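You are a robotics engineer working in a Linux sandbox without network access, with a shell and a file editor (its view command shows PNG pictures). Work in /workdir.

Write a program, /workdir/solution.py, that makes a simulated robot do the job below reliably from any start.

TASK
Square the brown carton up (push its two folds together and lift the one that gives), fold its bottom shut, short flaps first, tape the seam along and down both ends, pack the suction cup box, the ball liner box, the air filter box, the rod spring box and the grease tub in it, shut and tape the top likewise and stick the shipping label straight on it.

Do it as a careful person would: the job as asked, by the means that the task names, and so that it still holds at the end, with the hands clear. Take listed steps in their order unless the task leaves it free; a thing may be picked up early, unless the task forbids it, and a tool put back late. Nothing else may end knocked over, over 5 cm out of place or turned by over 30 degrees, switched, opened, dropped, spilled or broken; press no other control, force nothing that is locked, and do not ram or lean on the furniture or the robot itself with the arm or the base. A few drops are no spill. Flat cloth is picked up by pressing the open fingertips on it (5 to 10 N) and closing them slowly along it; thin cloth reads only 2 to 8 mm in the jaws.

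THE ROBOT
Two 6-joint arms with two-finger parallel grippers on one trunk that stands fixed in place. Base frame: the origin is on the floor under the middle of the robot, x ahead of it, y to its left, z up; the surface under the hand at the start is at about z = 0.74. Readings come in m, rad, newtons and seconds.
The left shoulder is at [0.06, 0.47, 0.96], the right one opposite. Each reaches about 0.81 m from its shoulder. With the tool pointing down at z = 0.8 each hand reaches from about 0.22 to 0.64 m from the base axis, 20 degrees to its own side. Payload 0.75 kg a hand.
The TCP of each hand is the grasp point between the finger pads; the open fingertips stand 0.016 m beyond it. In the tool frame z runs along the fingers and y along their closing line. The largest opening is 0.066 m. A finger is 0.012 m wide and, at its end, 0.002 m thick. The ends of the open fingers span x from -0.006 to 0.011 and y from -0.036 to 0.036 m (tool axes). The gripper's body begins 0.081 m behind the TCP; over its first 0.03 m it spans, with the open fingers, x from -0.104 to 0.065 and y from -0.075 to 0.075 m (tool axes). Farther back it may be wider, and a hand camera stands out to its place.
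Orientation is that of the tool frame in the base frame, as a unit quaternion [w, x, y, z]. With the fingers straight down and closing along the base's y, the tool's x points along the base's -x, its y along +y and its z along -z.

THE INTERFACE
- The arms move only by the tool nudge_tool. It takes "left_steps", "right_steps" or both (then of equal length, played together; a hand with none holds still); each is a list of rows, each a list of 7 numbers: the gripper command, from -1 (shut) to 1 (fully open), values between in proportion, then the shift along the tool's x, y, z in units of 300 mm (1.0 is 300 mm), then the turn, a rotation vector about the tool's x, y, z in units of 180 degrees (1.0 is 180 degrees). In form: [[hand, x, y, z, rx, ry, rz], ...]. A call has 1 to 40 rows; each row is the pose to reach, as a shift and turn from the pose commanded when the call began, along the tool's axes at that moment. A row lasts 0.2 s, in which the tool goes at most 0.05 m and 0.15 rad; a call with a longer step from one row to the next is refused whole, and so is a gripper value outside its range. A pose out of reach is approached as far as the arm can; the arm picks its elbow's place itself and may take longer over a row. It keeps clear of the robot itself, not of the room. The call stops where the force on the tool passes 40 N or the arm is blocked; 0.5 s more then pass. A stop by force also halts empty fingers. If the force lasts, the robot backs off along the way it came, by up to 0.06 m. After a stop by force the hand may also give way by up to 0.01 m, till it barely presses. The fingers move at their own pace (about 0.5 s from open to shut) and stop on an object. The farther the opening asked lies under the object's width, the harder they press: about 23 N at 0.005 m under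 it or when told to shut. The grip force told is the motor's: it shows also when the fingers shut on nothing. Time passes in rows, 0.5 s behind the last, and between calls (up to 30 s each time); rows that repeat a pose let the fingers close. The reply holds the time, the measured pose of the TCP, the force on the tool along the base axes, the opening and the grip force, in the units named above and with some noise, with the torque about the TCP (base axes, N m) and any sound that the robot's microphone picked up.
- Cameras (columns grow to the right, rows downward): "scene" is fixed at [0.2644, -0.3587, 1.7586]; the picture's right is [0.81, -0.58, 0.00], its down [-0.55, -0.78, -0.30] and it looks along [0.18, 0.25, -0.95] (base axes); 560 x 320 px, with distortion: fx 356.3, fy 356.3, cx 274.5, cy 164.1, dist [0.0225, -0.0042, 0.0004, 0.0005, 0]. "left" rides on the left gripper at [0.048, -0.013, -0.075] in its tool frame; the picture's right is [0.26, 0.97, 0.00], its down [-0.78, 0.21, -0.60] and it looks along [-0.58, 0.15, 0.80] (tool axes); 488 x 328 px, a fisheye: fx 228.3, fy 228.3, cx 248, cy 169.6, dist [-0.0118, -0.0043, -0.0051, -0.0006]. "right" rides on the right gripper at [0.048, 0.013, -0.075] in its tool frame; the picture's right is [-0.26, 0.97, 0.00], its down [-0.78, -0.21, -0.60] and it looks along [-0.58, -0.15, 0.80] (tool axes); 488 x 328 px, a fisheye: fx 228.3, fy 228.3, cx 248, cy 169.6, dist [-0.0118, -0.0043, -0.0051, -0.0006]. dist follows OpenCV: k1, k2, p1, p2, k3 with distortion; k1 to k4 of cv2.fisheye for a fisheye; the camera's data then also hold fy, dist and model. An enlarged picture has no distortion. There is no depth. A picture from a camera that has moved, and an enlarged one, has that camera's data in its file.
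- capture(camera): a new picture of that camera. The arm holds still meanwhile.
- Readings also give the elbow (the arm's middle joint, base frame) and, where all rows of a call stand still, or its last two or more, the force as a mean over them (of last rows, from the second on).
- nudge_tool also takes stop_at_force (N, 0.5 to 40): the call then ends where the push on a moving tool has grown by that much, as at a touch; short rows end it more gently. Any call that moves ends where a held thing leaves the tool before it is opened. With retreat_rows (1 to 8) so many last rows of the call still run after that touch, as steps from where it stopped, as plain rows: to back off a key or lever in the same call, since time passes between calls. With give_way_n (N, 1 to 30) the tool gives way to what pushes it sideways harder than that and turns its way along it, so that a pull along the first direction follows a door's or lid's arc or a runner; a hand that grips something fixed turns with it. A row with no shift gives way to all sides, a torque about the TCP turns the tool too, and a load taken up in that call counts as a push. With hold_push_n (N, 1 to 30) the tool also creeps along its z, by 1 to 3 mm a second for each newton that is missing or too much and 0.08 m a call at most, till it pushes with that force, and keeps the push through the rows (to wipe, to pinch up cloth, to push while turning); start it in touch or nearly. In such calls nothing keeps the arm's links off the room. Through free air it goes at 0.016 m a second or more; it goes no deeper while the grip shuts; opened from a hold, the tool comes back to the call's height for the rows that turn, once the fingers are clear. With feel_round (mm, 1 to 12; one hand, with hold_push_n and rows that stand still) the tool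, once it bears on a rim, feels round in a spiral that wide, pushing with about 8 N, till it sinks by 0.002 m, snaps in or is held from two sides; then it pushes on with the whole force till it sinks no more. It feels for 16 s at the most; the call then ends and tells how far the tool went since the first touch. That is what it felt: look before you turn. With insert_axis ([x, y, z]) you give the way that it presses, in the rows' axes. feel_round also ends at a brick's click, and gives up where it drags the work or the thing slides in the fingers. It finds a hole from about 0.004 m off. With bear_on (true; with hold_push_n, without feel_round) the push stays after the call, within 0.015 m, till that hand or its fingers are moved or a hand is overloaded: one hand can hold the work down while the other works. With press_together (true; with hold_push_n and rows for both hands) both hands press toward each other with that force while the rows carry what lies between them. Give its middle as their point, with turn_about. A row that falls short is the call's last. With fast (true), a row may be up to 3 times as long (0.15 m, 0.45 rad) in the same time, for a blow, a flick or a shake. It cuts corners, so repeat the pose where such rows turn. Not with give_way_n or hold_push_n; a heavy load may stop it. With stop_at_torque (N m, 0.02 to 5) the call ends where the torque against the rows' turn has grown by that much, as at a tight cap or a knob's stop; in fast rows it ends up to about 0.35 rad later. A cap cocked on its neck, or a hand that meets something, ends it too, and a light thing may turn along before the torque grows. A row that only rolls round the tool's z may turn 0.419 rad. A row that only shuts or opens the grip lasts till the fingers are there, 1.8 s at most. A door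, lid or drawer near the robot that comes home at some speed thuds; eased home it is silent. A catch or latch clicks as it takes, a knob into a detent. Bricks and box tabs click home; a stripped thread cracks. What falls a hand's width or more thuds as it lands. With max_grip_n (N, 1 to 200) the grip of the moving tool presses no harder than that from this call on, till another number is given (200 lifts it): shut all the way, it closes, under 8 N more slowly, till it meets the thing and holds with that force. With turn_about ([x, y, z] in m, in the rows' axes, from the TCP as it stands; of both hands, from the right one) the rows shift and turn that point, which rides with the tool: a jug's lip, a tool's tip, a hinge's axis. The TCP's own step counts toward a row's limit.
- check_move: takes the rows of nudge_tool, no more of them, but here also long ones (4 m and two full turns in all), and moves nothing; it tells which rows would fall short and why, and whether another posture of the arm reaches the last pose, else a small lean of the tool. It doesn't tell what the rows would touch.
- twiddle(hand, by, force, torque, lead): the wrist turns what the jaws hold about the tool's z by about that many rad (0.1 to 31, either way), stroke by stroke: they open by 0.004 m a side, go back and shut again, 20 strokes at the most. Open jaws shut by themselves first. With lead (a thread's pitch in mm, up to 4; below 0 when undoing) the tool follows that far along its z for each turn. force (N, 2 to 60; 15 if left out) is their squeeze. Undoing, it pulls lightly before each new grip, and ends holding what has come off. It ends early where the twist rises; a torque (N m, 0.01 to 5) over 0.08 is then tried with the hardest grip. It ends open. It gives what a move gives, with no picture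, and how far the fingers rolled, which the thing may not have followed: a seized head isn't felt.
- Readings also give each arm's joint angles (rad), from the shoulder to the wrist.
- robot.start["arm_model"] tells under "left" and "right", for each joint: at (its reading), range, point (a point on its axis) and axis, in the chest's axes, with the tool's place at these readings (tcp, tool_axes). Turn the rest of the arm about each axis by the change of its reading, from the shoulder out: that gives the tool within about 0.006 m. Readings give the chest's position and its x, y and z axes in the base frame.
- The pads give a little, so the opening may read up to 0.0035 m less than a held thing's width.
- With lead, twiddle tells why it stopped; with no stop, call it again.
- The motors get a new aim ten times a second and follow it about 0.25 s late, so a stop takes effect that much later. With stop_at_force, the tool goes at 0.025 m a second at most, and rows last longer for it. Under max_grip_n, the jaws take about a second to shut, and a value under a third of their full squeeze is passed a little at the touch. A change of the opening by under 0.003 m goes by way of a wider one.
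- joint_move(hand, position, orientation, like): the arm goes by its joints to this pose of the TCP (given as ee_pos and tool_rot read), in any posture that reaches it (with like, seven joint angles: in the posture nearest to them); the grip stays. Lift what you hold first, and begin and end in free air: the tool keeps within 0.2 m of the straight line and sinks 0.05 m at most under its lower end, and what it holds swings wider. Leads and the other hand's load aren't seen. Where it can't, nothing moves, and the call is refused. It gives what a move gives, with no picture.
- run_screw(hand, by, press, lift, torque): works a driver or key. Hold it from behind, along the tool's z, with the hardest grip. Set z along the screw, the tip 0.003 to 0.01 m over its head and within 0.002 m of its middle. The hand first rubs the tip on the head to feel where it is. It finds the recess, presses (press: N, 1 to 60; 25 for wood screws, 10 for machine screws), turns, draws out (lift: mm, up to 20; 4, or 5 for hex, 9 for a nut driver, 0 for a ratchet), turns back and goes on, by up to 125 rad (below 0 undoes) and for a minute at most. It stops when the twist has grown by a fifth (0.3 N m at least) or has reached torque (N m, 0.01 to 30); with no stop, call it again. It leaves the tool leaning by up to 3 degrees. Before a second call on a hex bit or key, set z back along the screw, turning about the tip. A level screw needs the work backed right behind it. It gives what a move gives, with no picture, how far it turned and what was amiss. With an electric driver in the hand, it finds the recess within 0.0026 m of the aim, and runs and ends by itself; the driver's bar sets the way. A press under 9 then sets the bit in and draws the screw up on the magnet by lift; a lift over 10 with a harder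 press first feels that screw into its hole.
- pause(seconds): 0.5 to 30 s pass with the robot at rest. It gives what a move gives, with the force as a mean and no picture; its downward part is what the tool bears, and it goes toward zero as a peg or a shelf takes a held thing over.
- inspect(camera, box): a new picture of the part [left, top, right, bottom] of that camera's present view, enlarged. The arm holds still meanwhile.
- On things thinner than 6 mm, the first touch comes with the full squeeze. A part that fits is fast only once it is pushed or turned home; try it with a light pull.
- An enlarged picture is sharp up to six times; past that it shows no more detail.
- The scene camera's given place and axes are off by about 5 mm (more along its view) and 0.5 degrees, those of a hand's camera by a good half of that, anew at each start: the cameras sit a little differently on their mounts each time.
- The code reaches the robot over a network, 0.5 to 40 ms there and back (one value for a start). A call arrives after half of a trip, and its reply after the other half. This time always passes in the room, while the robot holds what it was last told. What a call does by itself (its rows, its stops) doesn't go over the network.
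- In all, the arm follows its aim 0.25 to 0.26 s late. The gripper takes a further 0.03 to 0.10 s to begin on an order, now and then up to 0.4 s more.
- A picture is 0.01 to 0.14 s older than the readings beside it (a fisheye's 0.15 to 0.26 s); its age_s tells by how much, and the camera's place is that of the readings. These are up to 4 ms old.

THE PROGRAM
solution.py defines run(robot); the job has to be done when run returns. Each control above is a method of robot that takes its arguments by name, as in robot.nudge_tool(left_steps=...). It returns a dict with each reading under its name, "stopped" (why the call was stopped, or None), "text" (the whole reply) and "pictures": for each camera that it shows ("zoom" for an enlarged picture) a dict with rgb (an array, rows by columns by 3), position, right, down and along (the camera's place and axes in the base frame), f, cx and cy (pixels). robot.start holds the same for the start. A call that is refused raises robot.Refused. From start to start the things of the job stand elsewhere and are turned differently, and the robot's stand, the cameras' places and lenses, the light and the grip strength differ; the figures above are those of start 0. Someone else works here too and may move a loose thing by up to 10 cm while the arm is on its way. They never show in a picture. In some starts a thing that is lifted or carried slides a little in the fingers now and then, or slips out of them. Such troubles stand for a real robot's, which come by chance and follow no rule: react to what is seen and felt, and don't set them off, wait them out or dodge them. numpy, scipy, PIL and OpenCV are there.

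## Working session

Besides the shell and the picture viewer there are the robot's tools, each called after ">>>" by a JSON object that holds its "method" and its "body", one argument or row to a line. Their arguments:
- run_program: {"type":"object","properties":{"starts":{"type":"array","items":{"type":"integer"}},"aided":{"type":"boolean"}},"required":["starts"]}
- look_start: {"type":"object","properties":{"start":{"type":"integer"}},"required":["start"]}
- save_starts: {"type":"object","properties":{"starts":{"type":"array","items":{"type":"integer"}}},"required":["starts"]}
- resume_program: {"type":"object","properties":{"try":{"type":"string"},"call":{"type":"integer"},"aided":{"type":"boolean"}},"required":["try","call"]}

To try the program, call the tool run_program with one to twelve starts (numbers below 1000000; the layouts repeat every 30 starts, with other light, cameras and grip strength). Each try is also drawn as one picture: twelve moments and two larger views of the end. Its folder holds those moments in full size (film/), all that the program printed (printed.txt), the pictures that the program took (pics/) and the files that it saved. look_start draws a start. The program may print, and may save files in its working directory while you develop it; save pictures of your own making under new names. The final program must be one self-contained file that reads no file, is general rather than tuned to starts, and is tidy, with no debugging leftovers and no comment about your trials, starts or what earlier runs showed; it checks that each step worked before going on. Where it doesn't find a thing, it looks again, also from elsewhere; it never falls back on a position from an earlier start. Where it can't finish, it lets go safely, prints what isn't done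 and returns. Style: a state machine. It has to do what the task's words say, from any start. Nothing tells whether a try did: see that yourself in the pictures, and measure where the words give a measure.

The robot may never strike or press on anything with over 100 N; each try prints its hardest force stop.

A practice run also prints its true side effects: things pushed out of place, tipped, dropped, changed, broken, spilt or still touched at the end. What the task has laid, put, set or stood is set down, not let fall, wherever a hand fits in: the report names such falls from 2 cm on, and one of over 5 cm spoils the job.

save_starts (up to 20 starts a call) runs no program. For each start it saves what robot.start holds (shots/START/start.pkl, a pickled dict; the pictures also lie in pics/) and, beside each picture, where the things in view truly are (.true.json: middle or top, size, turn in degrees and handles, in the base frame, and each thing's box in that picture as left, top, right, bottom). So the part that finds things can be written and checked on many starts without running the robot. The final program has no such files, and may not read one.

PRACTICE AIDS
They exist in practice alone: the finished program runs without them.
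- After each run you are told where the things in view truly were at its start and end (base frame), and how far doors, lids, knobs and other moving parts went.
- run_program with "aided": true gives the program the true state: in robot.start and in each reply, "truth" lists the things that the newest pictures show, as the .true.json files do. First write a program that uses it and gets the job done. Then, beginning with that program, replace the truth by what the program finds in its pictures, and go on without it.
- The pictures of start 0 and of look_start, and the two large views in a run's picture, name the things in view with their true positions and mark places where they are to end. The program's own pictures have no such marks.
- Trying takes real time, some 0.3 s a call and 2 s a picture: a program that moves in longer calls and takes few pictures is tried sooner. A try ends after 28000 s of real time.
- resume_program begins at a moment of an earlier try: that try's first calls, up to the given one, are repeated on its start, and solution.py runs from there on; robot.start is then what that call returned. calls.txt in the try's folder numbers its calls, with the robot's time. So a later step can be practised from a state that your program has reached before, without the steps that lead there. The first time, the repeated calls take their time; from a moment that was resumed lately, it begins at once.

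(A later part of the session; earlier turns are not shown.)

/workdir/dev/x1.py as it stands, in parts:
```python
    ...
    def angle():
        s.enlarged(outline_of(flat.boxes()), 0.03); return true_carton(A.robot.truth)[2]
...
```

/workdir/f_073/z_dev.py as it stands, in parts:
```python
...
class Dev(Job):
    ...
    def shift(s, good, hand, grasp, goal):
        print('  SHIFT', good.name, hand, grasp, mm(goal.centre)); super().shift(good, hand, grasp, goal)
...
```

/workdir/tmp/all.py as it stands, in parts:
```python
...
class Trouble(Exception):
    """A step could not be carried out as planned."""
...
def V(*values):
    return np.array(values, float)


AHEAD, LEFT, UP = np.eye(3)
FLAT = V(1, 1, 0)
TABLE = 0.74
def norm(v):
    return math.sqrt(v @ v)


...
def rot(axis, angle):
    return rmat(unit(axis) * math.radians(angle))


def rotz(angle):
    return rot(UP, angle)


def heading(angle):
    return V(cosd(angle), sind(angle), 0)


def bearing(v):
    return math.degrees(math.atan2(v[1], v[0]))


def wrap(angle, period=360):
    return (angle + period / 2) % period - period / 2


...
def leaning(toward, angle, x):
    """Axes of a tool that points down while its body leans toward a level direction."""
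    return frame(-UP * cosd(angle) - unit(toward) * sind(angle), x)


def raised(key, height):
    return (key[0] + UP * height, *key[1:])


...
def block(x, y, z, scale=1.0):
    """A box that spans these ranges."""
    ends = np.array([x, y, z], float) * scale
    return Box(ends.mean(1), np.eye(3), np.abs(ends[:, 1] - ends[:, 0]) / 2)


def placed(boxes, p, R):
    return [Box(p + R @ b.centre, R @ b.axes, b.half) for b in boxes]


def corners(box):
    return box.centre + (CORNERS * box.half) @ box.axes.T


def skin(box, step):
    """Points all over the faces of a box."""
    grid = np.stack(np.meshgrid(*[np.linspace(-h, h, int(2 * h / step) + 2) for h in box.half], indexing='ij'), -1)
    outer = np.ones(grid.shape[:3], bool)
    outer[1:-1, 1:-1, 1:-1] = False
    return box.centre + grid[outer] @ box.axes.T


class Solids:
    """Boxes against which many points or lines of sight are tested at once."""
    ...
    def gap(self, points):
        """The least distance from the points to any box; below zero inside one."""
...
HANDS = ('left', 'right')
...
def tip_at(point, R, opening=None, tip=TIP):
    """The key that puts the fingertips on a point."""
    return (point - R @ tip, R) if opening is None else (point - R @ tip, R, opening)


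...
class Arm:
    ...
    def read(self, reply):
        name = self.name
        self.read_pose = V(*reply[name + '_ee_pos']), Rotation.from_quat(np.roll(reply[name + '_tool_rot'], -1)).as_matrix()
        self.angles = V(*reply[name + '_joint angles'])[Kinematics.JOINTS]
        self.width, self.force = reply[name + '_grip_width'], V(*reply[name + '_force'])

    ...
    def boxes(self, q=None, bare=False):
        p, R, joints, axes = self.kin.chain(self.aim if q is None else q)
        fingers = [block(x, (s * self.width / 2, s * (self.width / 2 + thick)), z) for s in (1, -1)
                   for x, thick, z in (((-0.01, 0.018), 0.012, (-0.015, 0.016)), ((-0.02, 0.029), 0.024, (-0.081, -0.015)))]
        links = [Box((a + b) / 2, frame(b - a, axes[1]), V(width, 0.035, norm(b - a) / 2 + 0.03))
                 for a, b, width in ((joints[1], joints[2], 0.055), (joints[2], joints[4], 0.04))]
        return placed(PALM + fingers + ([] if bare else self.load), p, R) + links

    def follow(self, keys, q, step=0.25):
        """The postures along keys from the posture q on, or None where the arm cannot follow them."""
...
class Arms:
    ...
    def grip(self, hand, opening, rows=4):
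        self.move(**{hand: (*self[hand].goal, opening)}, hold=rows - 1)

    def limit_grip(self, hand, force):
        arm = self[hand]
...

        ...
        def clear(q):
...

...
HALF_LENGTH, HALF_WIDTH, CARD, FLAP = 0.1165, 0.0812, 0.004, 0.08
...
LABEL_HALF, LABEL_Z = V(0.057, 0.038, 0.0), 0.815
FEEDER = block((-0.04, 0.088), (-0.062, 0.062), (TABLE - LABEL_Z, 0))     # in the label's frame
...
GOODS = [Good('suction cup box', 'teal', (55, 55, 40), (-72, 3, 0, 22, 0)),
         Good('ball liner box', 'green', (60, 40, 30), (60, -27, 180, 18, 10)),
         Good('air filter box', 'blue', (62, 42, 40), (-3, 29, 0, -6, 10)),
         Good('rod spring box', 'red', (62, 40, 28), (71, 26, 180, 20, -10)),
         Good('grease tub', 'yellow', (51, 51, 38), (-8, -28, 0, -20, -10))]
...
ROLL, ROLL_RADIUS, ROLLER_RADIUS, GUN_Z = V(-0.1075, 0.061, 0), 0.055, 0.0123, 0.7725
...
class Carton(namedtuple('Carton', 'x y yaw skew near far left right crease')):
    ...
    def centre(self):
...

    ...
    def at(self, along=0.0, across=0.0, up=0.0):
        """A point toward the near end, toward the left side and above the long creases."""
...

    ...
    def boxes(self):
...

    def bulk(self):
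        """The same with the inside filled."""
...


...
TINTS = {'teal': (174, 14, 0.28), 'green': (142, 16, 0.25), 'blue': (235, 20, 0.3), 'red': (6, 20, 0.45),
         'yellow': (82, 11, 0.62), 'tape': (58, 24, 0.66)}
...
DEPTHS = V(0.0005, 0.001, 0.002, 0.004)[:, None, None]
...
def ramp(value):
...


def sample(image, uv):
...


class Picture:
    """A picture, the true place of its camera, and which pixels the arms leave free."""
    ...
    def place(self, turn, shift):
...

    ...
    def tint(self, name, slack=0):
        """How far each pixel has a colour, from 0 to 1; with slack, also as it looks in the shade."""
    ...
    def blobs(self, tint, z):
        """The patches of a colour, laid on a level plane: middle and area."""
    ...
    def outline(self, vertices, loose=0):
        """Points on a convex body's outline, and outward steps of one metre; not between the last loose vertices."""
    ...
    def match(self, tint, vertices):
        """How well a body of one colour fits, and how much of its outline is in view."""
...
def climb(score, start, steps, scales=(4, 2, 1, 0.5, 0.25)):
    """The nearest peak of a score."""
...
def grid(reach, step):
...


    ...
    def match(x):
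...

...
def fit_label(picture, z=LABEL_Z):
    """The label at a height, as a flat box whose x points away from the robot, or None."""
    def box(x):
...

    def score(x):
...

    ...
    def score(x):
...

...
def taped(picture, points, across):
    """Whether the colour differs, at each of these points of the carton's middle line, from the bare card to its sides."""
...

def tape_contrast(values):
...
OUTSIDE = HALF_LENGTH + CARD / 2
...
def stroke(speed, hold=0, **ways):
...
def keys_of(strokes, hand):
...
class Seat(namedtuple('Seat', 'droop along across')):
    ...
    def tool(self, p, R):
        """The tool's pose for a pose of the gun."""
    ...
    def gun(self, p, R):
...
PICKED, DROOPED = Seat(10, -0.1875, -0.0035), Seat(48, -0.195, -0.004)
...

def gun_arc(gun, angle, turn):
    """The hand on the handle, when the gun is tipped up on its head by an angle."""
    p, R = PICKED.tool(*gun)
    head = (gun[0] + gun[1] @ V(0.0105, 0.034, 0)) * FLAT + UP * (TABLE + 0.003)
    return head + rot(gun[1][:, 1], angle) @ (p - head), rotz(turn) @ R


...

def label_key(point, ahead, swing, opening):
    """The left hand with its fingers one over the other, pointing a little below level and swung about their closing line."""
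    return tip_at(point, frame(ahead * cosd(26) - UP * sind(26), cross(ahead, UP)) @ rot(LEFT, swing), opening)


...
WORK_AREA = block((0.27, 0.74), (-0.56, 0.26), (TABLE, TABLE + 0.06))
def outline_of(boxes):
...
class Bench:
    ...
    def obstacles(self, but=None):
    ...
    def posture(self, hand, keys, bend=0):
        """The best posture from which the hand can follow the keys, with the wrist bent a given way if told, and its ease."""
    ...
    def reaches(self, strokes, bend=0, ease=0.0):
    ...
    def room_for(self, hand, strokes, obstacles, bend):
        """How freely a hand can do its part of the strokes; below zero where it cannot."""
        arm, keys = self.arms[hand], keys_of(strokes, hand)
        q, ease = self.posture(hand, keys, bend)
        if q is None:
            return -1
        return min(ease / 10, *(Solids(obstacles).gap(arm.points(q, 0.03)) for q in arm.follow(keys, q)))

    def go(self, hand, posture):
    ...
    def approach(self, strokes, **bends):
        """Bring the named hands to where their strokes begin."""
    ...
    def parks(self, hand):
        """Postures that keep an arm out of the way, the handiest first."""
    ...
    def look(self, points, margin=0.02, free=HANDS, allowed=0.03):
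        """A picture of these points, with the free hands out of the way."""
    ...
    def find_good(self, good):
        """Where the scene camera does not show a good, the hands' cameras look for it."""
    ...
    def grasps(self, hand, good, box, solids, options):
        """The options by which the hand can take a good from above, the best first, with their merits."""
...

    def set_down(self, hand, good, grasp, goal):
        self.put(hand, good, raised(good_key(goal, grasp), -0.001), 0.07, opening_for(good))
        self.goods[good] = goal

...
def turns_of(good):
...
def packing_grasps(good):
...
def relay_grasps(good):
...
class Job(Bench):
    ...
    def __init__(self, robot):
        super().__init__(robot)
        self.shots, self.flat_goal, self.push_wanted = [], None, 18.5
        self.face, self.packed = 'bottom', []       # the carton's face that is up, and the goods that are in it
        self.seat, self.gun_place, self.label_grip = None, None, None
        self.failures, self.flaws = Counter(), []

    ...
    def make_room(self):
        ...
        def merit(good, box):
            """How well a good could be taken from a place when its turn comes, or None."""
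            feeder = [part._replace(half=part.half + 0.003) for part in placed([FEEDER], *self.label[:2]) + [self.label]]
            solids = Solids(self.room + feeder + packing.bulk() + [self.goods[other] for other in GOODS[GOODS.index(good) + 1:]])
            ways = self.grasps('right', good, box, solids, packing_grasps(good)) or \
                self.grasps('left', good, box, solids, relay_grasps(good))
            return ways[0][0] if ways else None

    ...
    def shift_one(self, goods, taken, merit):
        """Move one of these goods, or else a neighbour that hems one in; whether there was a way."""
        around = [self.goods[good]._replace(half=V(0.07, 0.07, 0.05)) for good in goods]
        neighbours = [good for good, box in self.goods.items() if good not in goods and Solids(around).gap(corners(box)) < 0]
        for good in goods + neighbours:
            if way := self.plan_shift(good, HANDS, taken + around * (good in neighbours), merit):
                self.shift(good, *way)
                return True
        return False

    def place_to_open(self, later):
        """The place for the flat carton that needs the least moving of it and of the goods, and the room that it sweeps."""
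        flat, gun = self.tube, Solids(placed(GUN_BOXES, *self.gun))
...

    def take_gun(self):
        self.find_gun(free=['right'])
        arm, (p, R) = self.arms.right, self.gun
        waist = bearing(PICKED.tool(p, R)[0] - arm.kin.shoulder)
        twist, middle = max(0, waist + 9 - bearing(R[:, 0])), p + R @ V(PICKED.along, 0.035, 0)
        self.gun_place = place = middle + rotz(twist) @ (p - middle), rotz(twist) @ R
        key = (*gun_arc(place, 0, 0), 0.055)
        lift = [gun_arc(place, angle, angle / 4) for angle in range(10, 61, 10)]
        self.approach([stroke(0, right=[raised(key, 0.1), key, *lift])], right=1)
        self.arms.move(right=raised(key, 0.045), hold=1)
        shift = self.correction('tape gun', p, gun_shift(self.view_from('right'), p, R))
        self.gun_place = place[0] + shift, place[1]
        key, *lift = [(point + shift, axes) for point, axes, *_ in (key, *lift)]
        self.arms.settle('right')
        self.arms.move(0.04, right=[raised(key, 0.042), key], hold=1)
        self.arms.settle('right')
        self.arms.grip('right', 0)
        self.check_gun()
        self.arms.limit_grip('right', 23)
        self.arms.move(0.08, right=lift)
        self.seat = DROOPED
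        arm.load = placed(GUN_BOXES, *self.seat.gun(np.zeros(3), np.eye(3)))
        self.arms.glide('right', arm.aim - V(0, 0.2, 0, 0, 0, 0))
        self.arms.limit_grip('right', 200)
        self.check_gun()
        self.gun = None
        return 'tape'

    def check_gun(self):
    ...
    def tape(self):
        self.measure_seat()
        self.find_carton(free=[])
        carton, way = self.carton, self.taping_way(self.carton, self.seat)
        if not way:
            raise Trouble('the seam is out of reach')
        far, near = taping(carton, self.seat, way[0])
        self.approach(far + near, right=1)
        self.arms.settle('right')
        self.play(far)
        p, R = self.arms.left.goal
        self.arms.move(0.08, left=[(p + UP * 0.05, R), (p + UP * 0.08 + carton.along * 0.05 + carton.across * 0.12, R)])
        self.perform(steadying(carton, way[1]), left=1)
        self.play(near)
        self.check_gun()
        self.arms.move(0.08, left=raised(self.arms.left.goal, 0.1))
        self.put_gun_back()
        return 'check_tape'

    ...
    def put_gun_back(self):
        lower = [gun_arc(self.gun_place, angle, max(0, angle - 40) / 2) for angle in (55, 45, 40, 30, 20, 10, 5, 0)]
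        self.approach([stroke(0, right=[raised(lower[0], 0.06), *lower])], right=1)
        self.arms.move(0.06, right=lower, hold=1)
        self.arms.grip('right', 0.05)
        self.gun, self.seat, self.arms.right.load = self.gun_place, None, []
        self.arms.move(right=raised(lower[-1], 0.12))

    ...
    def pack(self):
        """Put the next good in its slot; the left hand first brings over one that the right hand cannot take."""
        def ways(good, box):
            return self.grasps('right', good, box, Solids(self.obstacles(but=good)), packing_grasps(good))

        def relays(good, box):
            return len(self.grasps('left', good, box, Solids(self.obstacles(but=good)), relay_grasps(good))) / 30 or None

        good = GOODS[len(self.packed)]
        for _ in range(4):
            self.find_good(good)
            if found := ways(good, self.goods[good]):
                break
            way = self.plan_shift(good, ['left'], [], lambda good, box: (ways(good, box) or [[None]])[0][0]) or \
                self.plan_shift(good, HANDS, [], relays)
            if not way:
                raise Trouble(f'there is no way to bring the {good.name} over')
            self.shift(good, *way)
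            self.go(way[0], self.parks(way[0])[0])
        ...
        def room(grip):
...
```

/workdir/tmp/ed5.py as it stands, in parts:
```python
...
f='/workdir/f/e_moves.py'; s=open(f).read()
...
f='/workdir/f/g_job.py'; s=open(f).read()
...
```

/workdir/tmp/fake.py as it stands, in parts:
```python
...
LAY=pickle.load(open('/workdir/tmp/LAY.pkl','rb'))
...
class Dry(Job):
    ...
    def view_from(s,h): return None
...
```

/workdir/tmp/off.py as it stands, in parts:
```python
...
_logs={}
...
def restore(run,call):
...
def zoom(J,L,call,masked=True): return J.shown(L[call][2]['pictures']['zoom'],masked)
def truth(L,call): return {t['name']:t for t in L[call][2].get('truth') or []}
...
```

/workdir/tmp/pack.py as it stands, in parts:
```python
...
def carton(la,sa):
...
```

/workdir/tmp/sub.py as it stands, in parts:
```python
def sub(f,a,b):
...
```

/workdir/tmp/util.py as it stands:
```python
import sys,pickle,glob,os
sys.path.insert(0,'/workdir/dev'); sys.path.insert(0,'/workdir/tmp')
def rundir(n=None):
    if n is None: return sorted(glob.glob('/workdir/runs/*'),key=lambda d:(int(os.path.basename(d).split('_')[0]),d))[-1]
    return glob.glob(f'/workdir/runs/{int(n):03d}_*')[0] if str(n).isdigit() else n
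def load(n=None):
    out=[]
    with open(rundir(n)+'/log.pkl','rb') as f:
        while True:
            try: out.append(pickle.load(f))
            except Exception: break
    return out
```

```bash
cd /workdir; cat tmp/j6.py; cat tmp/sub.py; for d in runs/073_start*; do echo -n "${d:9} "; grep "TAPE" $d/out.txt | tr -d '\n' | sed 's/ *TAPE//g; s/  */ /g'; echo; done; tail -22 tmp/fake.py
```

```text
import sys; sys.path.insert(0,'/workdir/tmp')
from off import *
import off
def stand_out(picture, points, across):
    rows=points[:,None]+np.array([*np.linspace(-0.014,0.014,8),*np.linspace(0.045,0.07,4),*np.linspace(-0.045,-0.07,4)])[:,None]*across
    uv=picture.project(rows)
    col=np.stack([sample(np.ascontiguousarray(picture.colour[...,n]),uv) for n in range(3)],-1)
    d=np.median(col[:,:8],1)-np.median(col[:,8:],1)
    return d
for d in sorted(glob.glob('/workdir/runs/07[12]_start*')):
    run=os.path.basename(d); txt=open(d+'/out.txt').read().split('\n'); first=False
    for l in txt:
        if l.startswith('== '): state=l.split()[2]; first=True
        if 'SEE carton' in l and state in ('bring_round','turn_over','take_label','hold_flaps') and first:
            first=False; k=int(l.split()[0])
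            if state=='hold_flaps' and (run[:3]=='071' or k>400): continue
            J,L=restore(run,k); P=zoom(J,L,k); v=l.replace('(',' ').replace(')',' ').split()
            C=J.carton._replace(x=float(v[3])/1000,y=float(v[4])/1000,yaw=float(v[6]))
            pts=np.array([C.at(a,0,CARD/2) for a in np.linspace(-.1,.1,9)]); D=stand_out(P,pts,C.across)
            free=sample(P.free,P.project(pts))
            print(run[2:].replace('_start','-'),state[:4],' '.join('--' if f<.9 else f'{100*math.hypot(*x[1:]):02.0f}' for x,f in zip(D,free)),'|',' '.join(f'{100*x[0]:.0f}' for x in D))
    off._logs.clear()
def sub(f,a,b):
    f='/workdir/f/'+[x for x in __import__('os').listdir('/workdir/f') if x.startswith(f)][0]
    s=open(f).read(); assert s.count(a)==1,(f,s.count(a),a); open(f,'w').write(s.replace(a,b))
start18 
start21  [47 46 44 40 37 32 29] [72 68] [30 27] [50 47 44 43 39 36 31] [66 60] [10 43]
start22  [ 1 16 1 1 1 7 1] [73 68] [42 40] [12 10 5 2 2 6 9] [34 32] [29 27] [13 11 7 4 2 6 10] [38 36] [26 28]
start25  [11 8 5 3 5 7 10] [16 14] [26 28]
start26  [47 44 40 36 32 27 21] [72 71] [42 41] [ 0 1 97 5 6 1 0] [3 4] [1 0] [47 45 42 39 35 30 26] [64 64] [52 42]
start27 
start28  [46 42 39 36 30 23 17] [68 71] [40 41] [45 43 40 36 31 26 19] [65 62] [40 39]
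start29  [25 19 14 9 7 9 11] [69 70] [41 42] [28 23 18 13 9 7 8] [67 66] [40 40]
start39  [48 44 42 40 37 32 26] [76 71] [34 38] [48 46 44 42 38 35 30] [74 64] [42 40]
start40 
start43 
start47  [18 13 9 7 8 12 13] [77 74] [52 44] [23 19 15 11 8 7 9] [71 2] [ 6 45] [11 8 8 9 11 14 14] [77 1] [ 5 42]
    return g
for nm in STATES:
    if hasattr(Dry,nm): setattr(Dry,nm,timed(nm,getattr(Dry,nm)))
import lib
lib.fit_good=lambda *a:None
lib.fit_seat=lambda *a:DROOPED
lib.gun_shift=lambda *a:None
lib.fit_label=lambda *a:None
lib.taped=lambda *a:True
def dry(n,state='survey'):
    L=LAY[n]; room=[Box(*b) for b in (LAY[4] if n in (12,14) else L)['room']]; left={7:0.28}.get(n,L['left'])
    if n==7: room[:4]=[Box(*b) for b in LAY[6]['room'][:4]]
    lib.fit_room=lambda p:(L['near'],left,room)
    F=Fake(n); J=Dry(F); J.L=L; J.log=[]; J.cpu={}; F.job=J; J.state='x'
    print(f'--- {n}',end=' ',flush=True)
    try: J.run(state)
    except Exception: traceback.print_exc()
    print('   t',round(F.t),' '.join(J.log),'| cpu',{k:round(v) for k,v in J.cpu.items() if v>3}, round(sum(J.cpu.values())))
    if F.worst: print('   ',' '.join(f"{'.'.join(k)}={v*1000:.0f}" for k,v in F.worst.items()),flush=True)
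    return J
if __name__=='__main__':
    for n in sys.argv[1:]: dry(int(n))
```

>>> {"method": "save_starts", "body": {
  "starts": [30,31,32,33,34,35,36,37,38,41,42,43,44,45,46,48,49,50,51,52]
}}

```text
shots/30: start.pkl, pics/000_scene.true.json, pics/000_right.true.json, pics/000_left.true.json
shots/31: start.pkl, pics/000_scene.true.json, pics/000_right.true.json, pics/000_left.true.json
shots/32: start.pkl, pics/000_scene.true.json, pics/000_right.true.json, pics/000_left.true.json
shots/33: start.pkl, pics/000_scene.true.json, pics/000_right.true.json, pics/000_left.true.json
shots/34: start.pkl, pics/000_scene.true.json, pics/000_right.true.json, pics/000_left.true.json
shots/35: start.pkl, pics/000_scene.true.json, pics/000_right.true.json, pics/000_left.true.json
shots/36: start.pkl, pics/000_scene.true.json, pics/000_right.true.json, pics/000_left.true.json
shots/37: start.pkl, pics/000_scene.true.json, pics/000_right.true.json, pics/000_left.true.json
shots/38: start.pkl, pics/000_scene.true.json, pics/000_right.true.json, pics/000_left.true.json
shots/41: start.pkl, pics/000_scene.true.json, pics/000_right.true.json, pics/000_left.true.json
shots/42: start.pkl, pics/000_scene.true.json, pics/000_right.true.json, pics/000_left.true.json
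shots/43: start.pkl, pics/000_scene.true.json, pics/000_right.true.json, pics/000_left.true.json
shots/44: start.pkl, pics/000_scene.true.json, pics/000_right.true.json, pics/000_left.true.json
shots/45: start.pkl, pics/000_scene.true.json, pics/000_right.true.json, pics/000_left.true.json
shots/46: start.pkl, pics/000_scene.true.json, pics/000_right.true.json, pics/000_left.true.json
shots/48: start.pkl, pics/000_scene.true.json, pics/000_right.true.json, pics/000_left.true.json
shots/49: start.pkl, pics/000_scene.true.json, pics/000_right.true.json, pics/000_left.true.json
shots/50: start.pkl, pics/000_scene.true.json, pics/000_right.true.json, pics/000_left.true.json
shots/51: start.pkl, pics/000_scene.true.json, pics/000_right.true.json, pics/000_left.true.json
shots/52: start.pkl, pics/000_scene.true.json, pics/000_right.true.json, pics/000_left.true.json
```

```bash
cd /workdir/tmp; cat > e1.py <<'E'
from sub import sub
# label
sub('d_',"            if name != 'dark':\n                filled","            if name in TINTS:\n                filled")
sub('d_',"cv2.findContours(mask, cv2.RETR_EXTERNAL, cv2.CHAIN_APPROX_SIMPLE)[0]:\n            if cv2.contourArea(contour) > 20","cv2.findContours(mask, cv2.RETR_LIST, cv2.CHAIN_APPROX_SIMPLE)[0]:\n            if cv2.contourArea(contour) > 20")
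sub('d_','''    def blobs(self, tint, z):
        """The patches of a colour, laid on a level plane: middle and area."""
        mask = cv2.morphologyEx((self.tint(tint) * self.free > 0.5).astype(np.uint8), cv2.MORPH_CLOSE, np.ones((3, 3)))''','''    def blobs(self, shown, z):
        """The patches where something shows, laid on a level plane: middle and area."""
        mask = cv2.morphologyEx((shown * self.free > 0.5).astype(np.uint8), cv2.MORPH_CLOSE, np.ones((3, 3)))''')
sub('d_',"""            elif name == 'white':
                level = ramp((light - 4.85) / 0.5) * ramp((0.2 - strength) / 0.1)
""","")
sub('d_',"            light, a, b = self.colour.transpose(2, 0, 1)\n","            _, a, b = self.colour.transpose(2, 0, 1)\n")
sub('d_',"picture.blobs(good.tint, floor","picture.blobs(picture.tint(good.tint), floor")
sub('d_',"picture.blobs('red', GUN_Z","picture.blobs(picture.tint('red'), GUN_Z")
sub('d_','''    def score(x):
        return picture.match('white', corners(box(x)))[0]

    found = []
    for middle, area in picture.blobs('white', z):
        if 0.5 < area / (4 * LABEL_HALF[0] * LABEL_HALF[1]) < 1.6:
            yaw = max(range(-90, 90, 5), key=lambda angle: score((*middle, angle)))
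            found.append(climb(score, (*middle, yaw), V(0.001, 0.001, 1)))
    best = max(found, key=score, default=None)
    return box(best) if found and score(best) > 0.35 else None
''','''    def score(x):
        points, normals = picture.outline(corners(box(x)))
        inner, outer = (sample(blue, points + sign * DEPTHS * normals) for sign in (-1, 1))
        return (np.minimum((inner - outer) / (inner[-1] + 10), 0.45) * sample(picture.free, points)).mean()

    blue, found = picture.rgb[..., 2].copy(), []
    for least in (110, 140, 170, 200):
        for middle, area in picture.blobs(picture.rgb.min(2) > least, z):
            if 0.6 < area / (4 * LABEL_HALF[0] * LABEL_HALF[1]) < 1.5 and norm(middle - WORK_AREA.centre[:2]) < 0.5:
                yaw = max(range(-90, 90, 5), key=lambda angle: score((*middle, angle)))
                found.append(climb(score, (*middle, yaw), V(0.001, 0.001, 1)))
    best = max(found, key=score, default=None)
    return box(best) if found and label_score(score(best)) > 0.12 else None


def label_score(value):
    return value
''')
sub('d_','''    return tape_contrast(np.hypot(*(np.median(hue[..., :8], 2) - np.median(hue[..., 8:], 2)))).min() > 0.03
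''','''    return tape_contrast(np.hypot(*(np.median(hue[..., :8], 2) - np.median(hue[..., 8:], 2))))
''')
sub('d_','''def taped(picture, points, across):
    """Whether the colour differs, at each''','''def tape_signs(picture, points, across):
    """By how much the colour differs, at each''')
sub('g_',"if not taped(self.look(outline_of(carton.boxes()[:4]), allowed=0), seam, carton.across):","if (tape_signs(self.look(outline_of(carton.boxes()[:4]), allowed=0), seam, carton.across) < 0.03).sum() > 2:")
sub('g_',"if not taped(self.view_from(hand), [carton.at(sign * OUTSIDE, 0, -down) for down in (0.013, 0.026)], carton.across):",
 "points = [carton.at(sign * OUTSIDE, 0, -down) for down in (0.024, 0.032)]\n            if tape_signs(self.view_from(hand), points, carton.across).max() < 0.07:")
sub('f_',"WORK_AREA = block((0.27, 0.74), (-0.56, 0.26), (TABLE, TABLE + 0.06))\n","")
sub('c_',"BOARD_SLOPE = 40\n","BOARD_SLOPE = 40\nWORK_AREA = block((0.27, 0.74), (-0.56, 0.26), (TABLE, TABLE + 0.06))\n")
E
python3 e1.py; sed -i 's/lib.taped=lambda \*a:True/lib.tape_signs=lambda *a:np.ones(7)/' fake.py; cat lib.py | head -12; cd ..; cat > tmp/k5.py <<'E'
import sys,json,time; sys.path.insert(0,'/workdir/tmp')
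from off import *
import off
sc=[0]
def ls(v): sc[0]=v; return v
off.label_score=ls
out=[]
for n in sorted(map(int,os.listdir('/workdir/shots'))):
    st=pickle.load(open(f'/workdir/shots/{n}/start.pkl','rb')); T=json.load(open(f'/workdir/shots/{n}/pics/000_scene.true.json'))
    T=T if isinstance(T,list) else next(v for v in T.values() if isinstance(v,list))
    t=[x for x in T if x['name']=='shipping label']
    P=Picture(st['pictures']['scene'],np.eye(3),np.zeros(3)); sc[0]=0; t0=time.time(); b=fit_label(P)
    c=t and (t[0].get('centre') or t[0].get('top'))
    out.append(f"{n}:{sc[0]:.2f}"+('' if not t else ' NONE' if b is None else f" {norm((b.centre-c)[:2])*1000:.0f}mm {wrap(bearing(b.axes[:,0])-t[0]['yaw'],90):.0f}d")+(' (not in view)' if not t else ''))
print('; '.join(out), time.time()-t0)
E
python3 tmp/k5.py
```

```text
import sys,glob,time,pickle; sys.path.insert(0,'/workdir/tmp')
from util import load,rundir
exec(compile(''.join(open(f).read() for f in sorted(glob.glob('/workdir/f/[a-y]_*.py'))),'/workdir/tmp/all.py','exec'))
open('/workdir/tmp/all.py','w').write(''.join(open(f).read() for f in sorted(glob.glob('/workdir/f/[a-y]_*.py'))))
np.set_printoptions(precision=3,suppress=True,linewidth=200)
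class Stub:
    def __init__(s,st): s.start=st
def draw(pic,P,col=(0,255,0),im=None):
    im=pic.data['rgb'][...,::-1].copy() if im is None else im
    for u,v in (pic.project(P) if P.shape[1]==3 else P): cv2.circle(im,(int(round(u)),int(round(v))),1,col,-1)
    return im
def mont(ims,cols=3,size=(560,320)):
0:0.26 6mm 0d; 1:0.28 11mm 1d; 2:0.23 9mm 0d; 3:0.26 8mm 0d; 4:0.20 4mm -0d; 5:0.26 12mm 0d; 6:0.24 17mm 0d; 7:0.26 12mm 0d; 8:0.28 14mm 0d; 9:0.24 2mm 0d; 10:0.31 3mm 0d; 11:0.26 24mm 0d; 12:0.29 5mm 0d; 13:0.27 9mm 1d; 14:0.26 12mm -0d; 15:0.26 8mm 0d; 16:0.23 4mm 0d; 17:0.26 19mm 1d; 18:0.25 10mm 0d; 19:0.26 5mm 0d; 20:0.25 10mm 0d; 21:0.27 23mm 0d; 22:0.28 2mm 0d; 23:0.32 12mm 0d; 24:0.25 23mm 0d; 25:0.24 5mm -0d; 26:0.26 9mm -0d; 27:0.22 7mm 0d; 28:0.21 4mm 0d; 29:0.27 6mm 1d; 30:0.25 6mm 0d; 31:0.27 3mm 0d; 32:0.28 12mm 0d; 33:0.23 5mm 0d; 34:0.26 14mm -0d; 35:0.29 16mm 0d; 36:0.27 7mm -0d; 37:0.08 NONE; 38:0.24 5mm 0d; 41:0.28 4mm -0d; 42:0.29 5mm -0d; 43:0.24 5mm 1d; 44:0.25 9mm -1d; 45:0.26 2mm 0d; 46:0.25 20mm -0d; 48:0.27 17mm -0d; 49:0.27 6mm 0d; 50:0.29 10mm -0d; 51:0.10 NONE; 52:0.28 8mm -0d 0.16787004470825195
```

```bash
cd /workdir; python3 -c "
import cv2,numpy as np
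cv2.imwrite('tmp/a.png',np.hstack([cv2.imread(f'shots/{n}/pics/000_scene.png') for n in (37,51)]))"; cat > tmp/k6.py <<'E'
import sys,json,time; sys.path.insert(0,'/workdir/tmp')
from off import *
import off
sc=[0]
def ls(v): sc[0]=v; return v
off.label_score=ls
for d in sorted(glob.glob('/workdir/runs/07[23]_start*')):
    run=os.path.basename(d); txt=open(d+'/out.txt').read().split('\n'); out=[]; marks=[(int(l.split()[1]),l.split()[2]) for l in txt if l.startswith('== ')]
    J,L=restore(run,0)
    for (a,state),(b,_) in zip(marks,marks[1:]):
        if state not in ('take_label','press_label') and not (state=='survey' and run[-2:] in ('27','43') and a==0): continue
        for k in range(a+1,b+1):
            if 'zoom' in L[k][2].get('pictures',{}):
                J,L=restore(run,k); P=zoom(J,L,k); z=J.carton.crease+CARD if state=='press_label' else LABEL_Z
                sc[0]=0; f=fit_label(P,z); t=truth(L,k).get('shipping label'); c=t and (t.get('centre') or t.get('top'))
                out.append(f"{state[:2]} {sc[0]:.2f}"+('' if f is None else ' ?' if not t else f" {norm((f.centre-c)[:2])*1000:.0f}mm {wrap(bearing(f.axes[:,0])-t['yaw'],90):.0f}d"))
    if out: print(run,'; '.join(out))
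    off._logs.clear()
E
python3 tmp/k6.py
```

```text
072_start0 ta 0.00; ta 0.44 6mm -1d; ta 0.00; pr 0.40 7mm -1d; pr 0.40 7mm -1d
072_start1 ta 0.00; ta 0.45 6mm -0d; ta 0.00; pr 0.40 6mm -0d; pr 0.40 6mm -1d
072_start11 ta 0.00; ta 0.45 3mm -0d; ta 0.00; pr 0.40 2mm -0d; pr 0.41 2mm -0d
072_start16 ta 0.07; ta 0.43 7mm 0d; ta 0.00; pr 0.39 8mm 1d; pr 0.39 8mm 1d
072_start19 ta 0.19 1mm -0d; ta 0.44 1mm 0d; ta 0.00; pr 0.39 1mm 0d; pr 0.39 1mm 0d
072_start20 ta 0.00; ta 0.44 3mm -0d; ta 0.00; pr 0.38 1mm -0d; pr 0.38 1mm -0d
072_start23 ta 0.00; ta 0.45 7mm 0d; ta 0.00; pr 0.41 7mm -1d; pr 0.41 7mm -1d
073_start21 ta 0.16 14mm 1d; ta 0.45 7mm 0d; ta 0.00; pr 0.39 6mm 0d; pr 0.40 6mm 0d
073_start26 ta 0.00; ta 0.44 6mm -0d; ta 0.00; pr 0.39 6mm -0d; pr 0.39 6mm -0d
073_start27 su 0.23 7mm 0d; su 0.34 8mm 0d; su 0.27 8mm 0d
073_start28 ta 0.04; ta 0.43 3mm 0d; ta 0.00; pr 0.37 1mm -0d; pr 0.38 1mm -0d
073_start29 ta 0.00; ta 0.44 6mm 0d; ta 0.00; pr 0.41 6mm 0d; pr 0.41 6mm 0d
073_start39 ta 0.24 8mm 0d; ta 0.44 8mm 0d; ta 0.00; pr 0.37 8mm 0d; pr 0.37 8mm 0d
073_start43 su 0.26 5mm 1d; su 0.36 4mm 0d; su 0.26 5mm 1d
```

View /workdir/tmp/a.png

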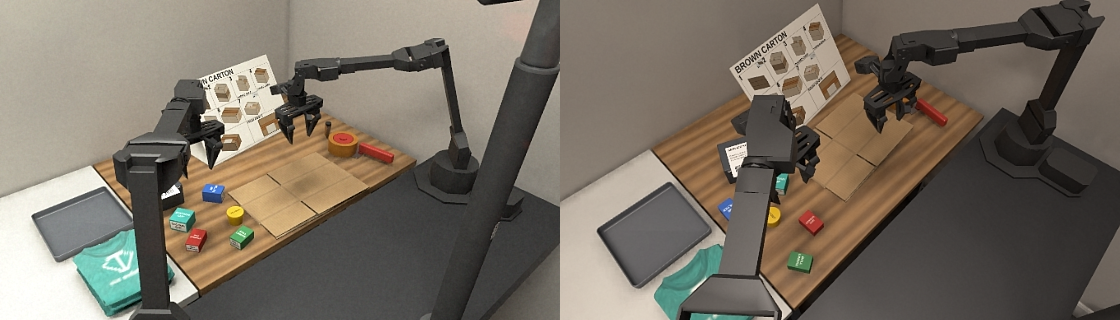

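```bash
cd /workdir/tmp; cat > e2.py <<'E'
from sub import sub
sub('d_','''label_score(score(best)) > 0.12 else None


def label_score(value):
    return value
''','''score(best) > 0.18 else None
''')
# gun
sub('e_','''def gun_arc(gun, angle, turn):
    """The hand on the handle, when the gun is tipped up on its head by an angle."""
    p, R = PICKED.tool(*gun)
    head = (gun[0] + gun[1] @ V(0.0105, 0.034, 0)) * FLAT + UP * (TABLE + 0.003)
    return head + rot(gun[1][:, 1], angle) @ (p - head), rotz(turn) @ R
''','''def gun_arc(gun, angle, turn, draw=0.0):
    """The hand on the handle, when the gun is tipped up on its head by an angle; one that lies far off is drawn back meanwhile."""
    p, R = PICKED.tool(*gun)
    head = (gun[0] + gun[1] @ V(0.0105, 0.034, 0)) * FLAT + UP * (TABLE + 0.003)
    return head + rot(gun[1][:, 1], angle) @ (p - head) - gun[1][:, 0] * draw * min(1, angle / 40), rotz(turn) @ R
''')
sub('g_','''        self.gun_place = place = middle + rotz(twist) @ (p - middle), rotz(twist) @ R
        key = (*gun_arc(place, 0, 0), 0.055)
        lift = [gun_arc(place, angle, angle / 4) for angle in range(10, 61, 10)]
''','''        place = middle + rotz(twist) @ (p - middle), rotz(twist) @ R
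        key, draw = (*gun_arc(place, 0, 0), 0.055), self.gun_draw(place)
        lift = [gun_arc(place, angle, angle / 4, draw) for angle in range(10, 61, 10)]
''')
sub('g_','''        self.gun_place = place[0] + shift, place[1]
        key, *lift''','''        key, *lift''')
sub('g_','''        self.check_gun()
        self.arms.limit_grip('right', 23)
''','''        self.check_gun()
        self.gun_place = self.gun_place or (place[0] + shift, place[1])
        self.arms.limit_grip('right', 23)
''')
sub('g_','''    def take_gun(self):
''','''    def gun_draw(self, place):
        """How far the gun has to be drawn back from a place, to be tipped up within reach."""
        def reach(draw):
            return self.reaches([stroke(0, right=gun_arc(place, 60, 15, draw - 0.015))], 1)

        return next(filter(reach, np.arange(0, 0.15, 0.015)), 0.15)

    def take_gun(self):
''')
sub('g_','''        lower = [gun_arc(self.gun_place, angle, max(0, angle - 40) / 2) for angle in (55, 45, 40, 30, 20, 10, 5, 0)]
        self.approach([stroke(0, right=[raised(lower[0], 0.06), *lower])], right=1)
''','''        for draw in self.gun_draw(self.gun_place) + V(0, 0.02, 0.04):
            lower = [gun_arc(self.gun_place, angle, max(0, angle - 40) / 2, draw) for angle in (55, 45, 40, 30, 20, 10, 5, 0)]
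            if self.reaches(way := [stroke(0, right=[raised(lower[0], 0.06), *lower])], 1):
                break
        self.approach(way, right=1)
''')
sub('g_',"self.gun, self.seat, self.arms.right.load = self.gun_place, None, []","self.gun, self.gun_place, self.seat, self.arms.right.load = self.gun_place, None, None, []")
sub('g_',"        self.seat, self.gun_place, self.label_grip = None, None, None\n","        self.seat, self.gun_place = None, None      # how the gun sits in the hand, and where it has to go back to\n        self.label_grip = None\n")
# sliding a good
sub('e_','''def label_key(point,''','''def sliding(hand, box, R, way):
    """Shut fingers, held with these axes, press on the top of a good and slide it."""
    def key(share, back, press=0):
        return (*tip_at(box.centre + UP * (box.half[2] + 0.3 * back) + way * share - R[:, 2] * back, R, 0), -press * UP)

    return [stroke(0.1, 1, **{hand: [key(0, 0.05), key(0, 0.01)]}), stroke(0.02, 1, **{hand: [key(0, -0.001), key(0, -0.001, 5)]}),
            stroke(0.04, 2, **{hand: key(1, -0.001, 5)}), stroke(0.02, **{hand: [key(1, 0), raised(key(1, 0), 0.008)]}),
            stroke(0.1, **{hand: key(1, 0.05)})]


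def label_key(point,''')
sub('f_','''    def set_down(self, hand, good, grasp, goal):''','''    def free_up(self, good):
        """Slide a good that is hemmed in or far off to where it is easier to take; whether there was a way."""
        box, things = self.goods[good], self.obstacles(but=good)
        solids, around = Solids(things), Solids([thing for thing in things if thing is not self.room[1]])

        def takes(way):
            moved = box._replace(centre=box.centre + way)
            return sum(len(self.grasps(hand, good, moved, solids, relay_grasps(good))) for hand in HANDS) / len(turns_of(good))

        rim, least = skin(box, 0.012), takes(0) + 1
        ways = [heading(angle) * length for angle in range(0, 360, 20) for length in (0.035, 0.06, 0.09, 0.13)]
        ways = [way for way in ways if box.centre[0] + way[0] > self.near + 0.05 and around.gap(rim + way) > 0.012 and
                min(around.gap(rim + way * share) for share in (0.25, 0.5, 0.75)) > min(0.006, around.gap(rim))]
        ways = sorted((way for way in ways if takes(way) > least), key=lambda way: 30 * norm(way) - min(takes(way), least + 6))
        options = []
        for hand, swing, lean, turn in itertools.product(HANDS, range(-45, 46, 15), (15, 30, 45, 60), range(0, 360, 45)):
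            toward = heading(bearing(self.arms[hand].kin.shoulder - box.centre) + swing)
            R = leaning(toward, lean, toward) @ rotz(turn)
            if (room := self.room_for(hand, sliding(hand, box, R, np.zeros(3))[:2], things, 1)) > 0.002:
                options.append((min(room, 0.01) - lean / 20000, hand, R))
        for way, (_, hand, R) in itertools.product(ways[:12], sorted(options, key=lambda option: -option[0])[:12]):
            if self.room_for(hand, strokes := sliding(hand, box, R, way), things, 1) > 0.002:
                self.arms.grip(hand, 0)
                self.perform(strokes, **{hand: 1})
                self.goods[good] = box._replace(centre=box.centre + way)
                return True
        return False

    def set_down(self, hand, good, grasp, goal):''')
sub('f_','''        return min(ease / 10, *(Solids(obstacles).gap(arm.points(q, 0.03)) for q in arm.follow(keys, q)))''',
'''        return min(ease / 10, *(Solids(obstacles).gap(arm.points(q, keys[0][2])) for q in arm.follow(keys, q)))''')
sub('g_','''            if not way:
                raise Trouble(f'there is no way to bring the {good.name} over')
            self.shift(good, *way)
            self.go(way[0], self.parks(way[0])[0])
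''','''            if way:
                self.shift(good, *way)
                self.go(way[0], self.parks(way[0])[0])
            elif not self.free_up(good):
                raise Trouble(f'there is no way to bring the {good.name} over')
''')
sub('g_',"        for _ in range(4):\n            self.find_good(good)","        for _ in range(5):\n            self.find_good(good)")
sub('g_','''                self.shift(good, *way)
                return True
        return False
''','''                self.shift(good, *way)
                return True
        return any(map(self.free_up, goods))
''')
sub('g_',"""Move one of these goods, or else a neighbour that hems one in; whether there was a way.""","""Move one of these goods, or else a neighbour that hems one in, or else slide one; whether there was a way.""")
sub('g_',"""placed([FEEDER], *self.label[:2]) + [self.label]]
            solids = Solids(self.room + feeder + packing.bulk() + [self.goods[other] for other in GOODS[GOODS.index(good) + 1:]])
""","""placed([FEEDER], *self.label[:2]) + [self.label]]
            carton = [part._replace(half=part.half + 0.006) for part in packing.bulk()]
            solids = Solids(self.room + feeder + carton + [self.goods[other] for other in GOODS[GOODS.index(good) + 1:]])
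""")
E
python3 e2.py; cd ..; cat > tmp/k7.py <<'E'
import sys,time; sys.path.insert(0,'/workdir/tmp')
from off import *
for run,gi in (('073_start22',3),('073_start25',1)):
    call=max(int(os.path.basename(f)[3:-4]) for f in glob.glob(f'runs/{run}/ck_*.bin'))
    J,L=restore(run,call); good=GOODS[gi]; box=J.goods[good]
    def perform(strokes,**b): k=keys_of(strokes,list(b)[0]); print(b,k[2][0],k[2][1][:,2],k[2][1][:,0],k[4][0]-k[2][0], J.room_for(list(b)[0],strokes,J.obstacles(but=good),1))
    J.perform=perform; J.arms.grip=lambda *a:None
    t=time.time(); print(J.free_up(good),time.time()-t)
    box=J.goods[good]; print([len(J.grasps(h,good,box,Solids(J.obstacles(but=good)),relay_grasps(good))) for h in HANDS])
E
python3 tmp/k7.py; sed -n 84,103p f/z_dev.py
```

```text
False 1.5084421634674072
[0, 0]
{'left': 1} [0.57  0.054 0.784] [ 0.389 -0.315 -0.866] [-0.031  0.935 -0.354] [-0.069  0.058  0.   ] 0.012029805079200212
True 2.5285980701446533
[17, 0]
        finally: s.note('s', [hand], n)
class Dev(Job):
    def __init__(s, robot, ck):
        if not ck:
            globals()['Arms'], old = DevArms, Arms
            super().__init__(robot); globals()['Arms'] = old
            s.first = {k: robot.start[k] for k in robot.start if k not in ('pictures', 'truth', 'text')}
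            s.first['pictures'] = {'scene': dict(robot.start['pictures']['scene'], rgb=robot.start['pictures']['scene']['rgb'] * 0)}
            return
        now, robot.start = robot.start, ck['first']
        super().__init__.__func__ and None
        s.arms = DevArms(robot); robot.start = now; robot.n = ck['n']
        s.__dict__.update(dec(ck['job'])); s.first = ck['first']
        s.view = Picture(s.first['pictures']['scene'], *s.camera); s.shots = []
        for h in HANDS: s.arms[h].__dict__.update(dec(ck[h]))
        for k, v in getattr(Dev, 'DEFAULTS', {}).items(): s.__dict__.setdefault(k, v)
    def save(s, state):
        ck = dict(first=s.first, n=s.arms.robot.n, state=state, job=enc({k: v for k, v in s.__dict__.items() if k not in ('arms', 'view', 'shots', 'first')}),
                  **{h: enc({k: v for k, v in s.arms[h].__dict__.items() if k != 'kin'}) for h in HANDS})
        open(f'ck_{s.arms.robot.n}.bin', 'wb').write(zlib.compress(pickle.dumps(ck)))
```

```bash
cd /workdir; cat > tmp/k8.py <<'E'
import sys,time; sys.path.insert(0,'/workdir/tmp')
from off import *
for run,gi in (('073_start22',3),):
    call=max(int(os.path.basename(f)[3:-4]) for f in glob.glob(f'runs/{run}/ck_*.bin'))
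    J,L=restore(run,call); good=GOODS[gi]; box=J.goods[good]; things=J.obstacles(but=good)
    for bend in (1,-1):
      out=[]
      for hand, swing, lean, turn in itertools.product(HANDS, range(-45, 46, 15), (15, 30,38, 45,52, 60,70), range(0, 360, 45)):
        toward = heading(bearing(J.arms[hand].kin.shoulder - box.centre) + swing)
        R = leaning(toward, lean, toward) @ rotz(turn)
        s=sliding(hand, box, R, np.zeros(3))[:2]
        room = J.room_for(hand, s, things, bend)
        if room>-1: out.append((round(room*1000),hand,swing,lean,turn,round(float(J.posture(hand,keys_of(s,hand),bend)[1]),2)))
      print(bend,len(out),sorted(out,reverse=True)[:14])
    solids=Solids(things)
    for a in range(0,360,30):
        print(a,[ (sum(len(J.grasps(h,good,box._replace(centre=box.centre+heading(a)*l),solids,relay_grasps(good))) for h in HANDS), round(1000*Solids([t for t in things if t is not J.room[1]]).gap(skin(box,0.012)+heading(a)*l))) for l in (0.035,0.06,0.09,0.13)])
E
python3 tmp/k8.py
```

```text
1 234 [(5, 'left', -15, 45, 270, 0.05), (3, 'left', 0, 45, 315, 0.08), (3, 'left', -15, 45, 0, 0.05), (1, 'left', 0, 45, 270, 0.08), (1, 'left', 0, 45, 225, 0.08), (1, 'left', 0, 38, 315, 0.01), (1, 'left', 0, 38, 225, 0.02), (1, 'left', 0, 38, 135, 0.02), (0, 'left', 0, 45, 135, 0.08), (0, 'left', 0, 45, 0, 0.08), (0, 'left', 0, 38, 270, 0.02), (-1, 'right', 15, 38, 315, 0.08), (-1, 'right', -30, 45, 0, 0.04), (-1, 'left', 15, 70, 0, 0.05)]
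-1 226 [(5, 'left', -15, 45, 270, 0.05), (3, 'left', -15, 45, 0, 0.05), (0, 'left', 0, 70, 315, 0.07), (-1, 'right', 15, 38, 315, 0.08), (-1, 'right', -30, 45, 0, 0.04), (-1, 'left', 15, 70, 0, 0.05), (-1, 'left', 15, 60, 45, 0.08), (-1, 'left', 15, 60, 0, 0.08), (-1, 'left', 15, 52, 315, 0.08), (-1, 'left', 15, 52, 270, 0.08), (-1, 'left', 15, 52, 0, 0.08), (-1, 'left', 15, 45, 315, 0.05), (-1, 'left', 15, 45, 225, 0.06), (-1, 'left', 15, 45, 0, 0.05)]
0 [(0, 34), (0, 38), (0, 36), (0, -3)]
30 [(0, 17), (0, 7), (0, -3), (0, -17)]
60 [(0, 5), (0, -14), (0, -28), (0, -28)]
90 [(0, 2), (0, -20), (0, -28), (0, -28)]
120 [(0, 6), (0, 0), (1, 11), (8, 2)]
150 [(0, 20), (0, 26), (0, 25), (0, 5)]
180 [(0, 38), (0, 50), (0, 38), (0, 5)]
210 [(0, 55), (0, 51), (0, 21), (0, -17)]
240 [(0, 67), (0, 55), (0, 28), (0, -7)]
270 [(0, 71), (0, 124), (0, 57), (0, 34)]
300 [(0, 66), (0, 94), (0, 78), (0, 57)]
330 [(0, 52), (0, 73), (0, 46), (0, 11)]
```

```bash
cd /workdir/tmp; cat > e3.py <<'E'
from sub import sub
sub('f_','''        rim, least = skin(box, 0.012), takes(0) + 1
        ways = [heading(angle) * length for angle in range(0, 360, 20) for length in (0.035, 0.06, 0.09, 0.13)]
        ways = [way for way in ways if box.centre[0] + way[0] > self.near + 0.05 and around.gap(rim + way) > 0.012 and
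                min(around.gap(rim + way * share) for share in (0.25, 0.5, 0.75)) > min(0.006, around.gap(rim))]
        ways = sorted((way for way in ways if takes(way) > least), key=lambda way: 30 * norm(way) - min(takes(way), least + 6))
        options = []
''','''        rim, least, ways, options = skin(box, 0.012), takes(0) + 1, [], []
        for way in sorted((V(*step, 0) for step in grid(0.18, 0.018)), key=norm):
            if len(ways) < 24 and box.centre[0] + way[0] > self.near + 0.05 and around.gap(rim + way) > 0.005 and \\
                    min(around.gap(rim + way * share) for share in (0.2, 0.4, 0.6, 0.8)) > min(0.003, around.gap(rim)):
                ways += [way] * (takes(way) > least)
        ways.sort(key=lambda way: 30 * norm(way) - min(takes(way), least + 6))
''')
sub('f_',"itertools.product(ways[:12], sorted","itertools.product(ways, sorted")
sub('f_',"(15, 30, 45, 60), range(0, 360, 45)):","(15, 30, 45, 55, 70), range(0, 360, 45)):")
sub('g_','''            ways = self.grasps('right', good, box, solids, packing_grasps(good)) or \\
                self.grasps('left', good, box, solids, relay_grasps(good))
            return ways[0][0] if ways else None
''','''            ways = self.grasps('right', good, box, solids, packing_grasps(good)) or \\
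                self.grasps('left', good, box, solids, relay_grasps(good))[1:]
            return ways[0][0] if ways else None
''')
E
python3 e3.py; cd ..; python3 tmp/k7.py; (timeout 250 python3 tmp/fake.py 22 25 > tmp/d1.txt 2>&1 &  timeout 250 python3 tmp/fake.py 24 > tmp/d2.txt 2>&1; wait); cat tmp/d1.txt tmp/d2.txt | cut -c1-400; python3 -c "
import pickle,numpy as np
np.set_printoptions(precision=3,suppress=True)
L=pickle.load(open('tmp/LAY.pkl','rb'))[24]; print({k:v for k,v in L.items() if k!='room'}); print(L['room'][-1])"
```

```text
False 4.718764305114746
[0, 0]
{'left': 1} [0.57  0.054 0.784] [ 0.389 -0.315 -0.866] [-0.031  0.935 -0.354] [-0.054  0.072  0.   ] 0.012029805079200212
True 3.5371298789978027
[16, 0]
--- 22 The carton is packed, taped and labelled.
   t 1193 teal:l0/0 red:r30/-14 slide[0 6]0 way(0, 55) way(0, 55) teal:l0/0 green:l0/0 blue:l0/0 yellow:l-15/0 way(0, 55) way(0, 55) lab(0, -1, -1) | cpu {'make_room': 12, 'tape': 4, 'pack': 9} 40
    stand_up.gun.r=-6
--- 25 The carton is packed, taped and labelled.
   t 1224 blue:l0/0 yellow:r30/0 slide[-4  0]0 way(0, 55) way(0, 55) teal:l0/0 green:l-15/0 blue:l0/0 red:l0/0 way(0, 55) way(0, 55) lab(0, -1, -1) | cpu {'make_room': 5, 'tape': 4, 'pack': 9} 32
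    square_up.goods.l=-4
--- 24 make_room: there is no place to open the carton
Not done: the job stopped at "make_room", at the carton's bottom with 0 goods packed.
   t 150  | cpu {'make_room': 4} 7
{'flat': (np.float64(0.34404018715810775), np.float64(-0.22875784720453538), -55.0, 2), 'gun': (array([ 0.733, -0.747,  0.772]), array([[ 0.996, -0.092,  0.   ],
       [ 0.092,  0.996,  0.   ],
       [ 0.   ,  0.   ,  1.   ]])), 'near': np.float64(0.28500000000000014), 'left': np.float64(0.08999999999999969), 'goods': {'suction cup box': (0.427, -0.001, 66.0), 'ball liner box': (0.331, -0.071, 147.0), 'air filter box': (0.526, -0.106, 209.0), 'rod spring box': (0.622, -0.216, 252.0), 'grease tub': (0.521, 0.021, -35.0)}, 'label': (0.636, -0.057, 20.0)}
(array([ 0.929, -0.389,  0.838]), array([[ 0.766, -0.035, -0.642],
       [ 0.027,  0.999, -0.022],
       [ 0.643,  0.   ,  0.766]]), array([0.205, 0.255, 0.045]))
```

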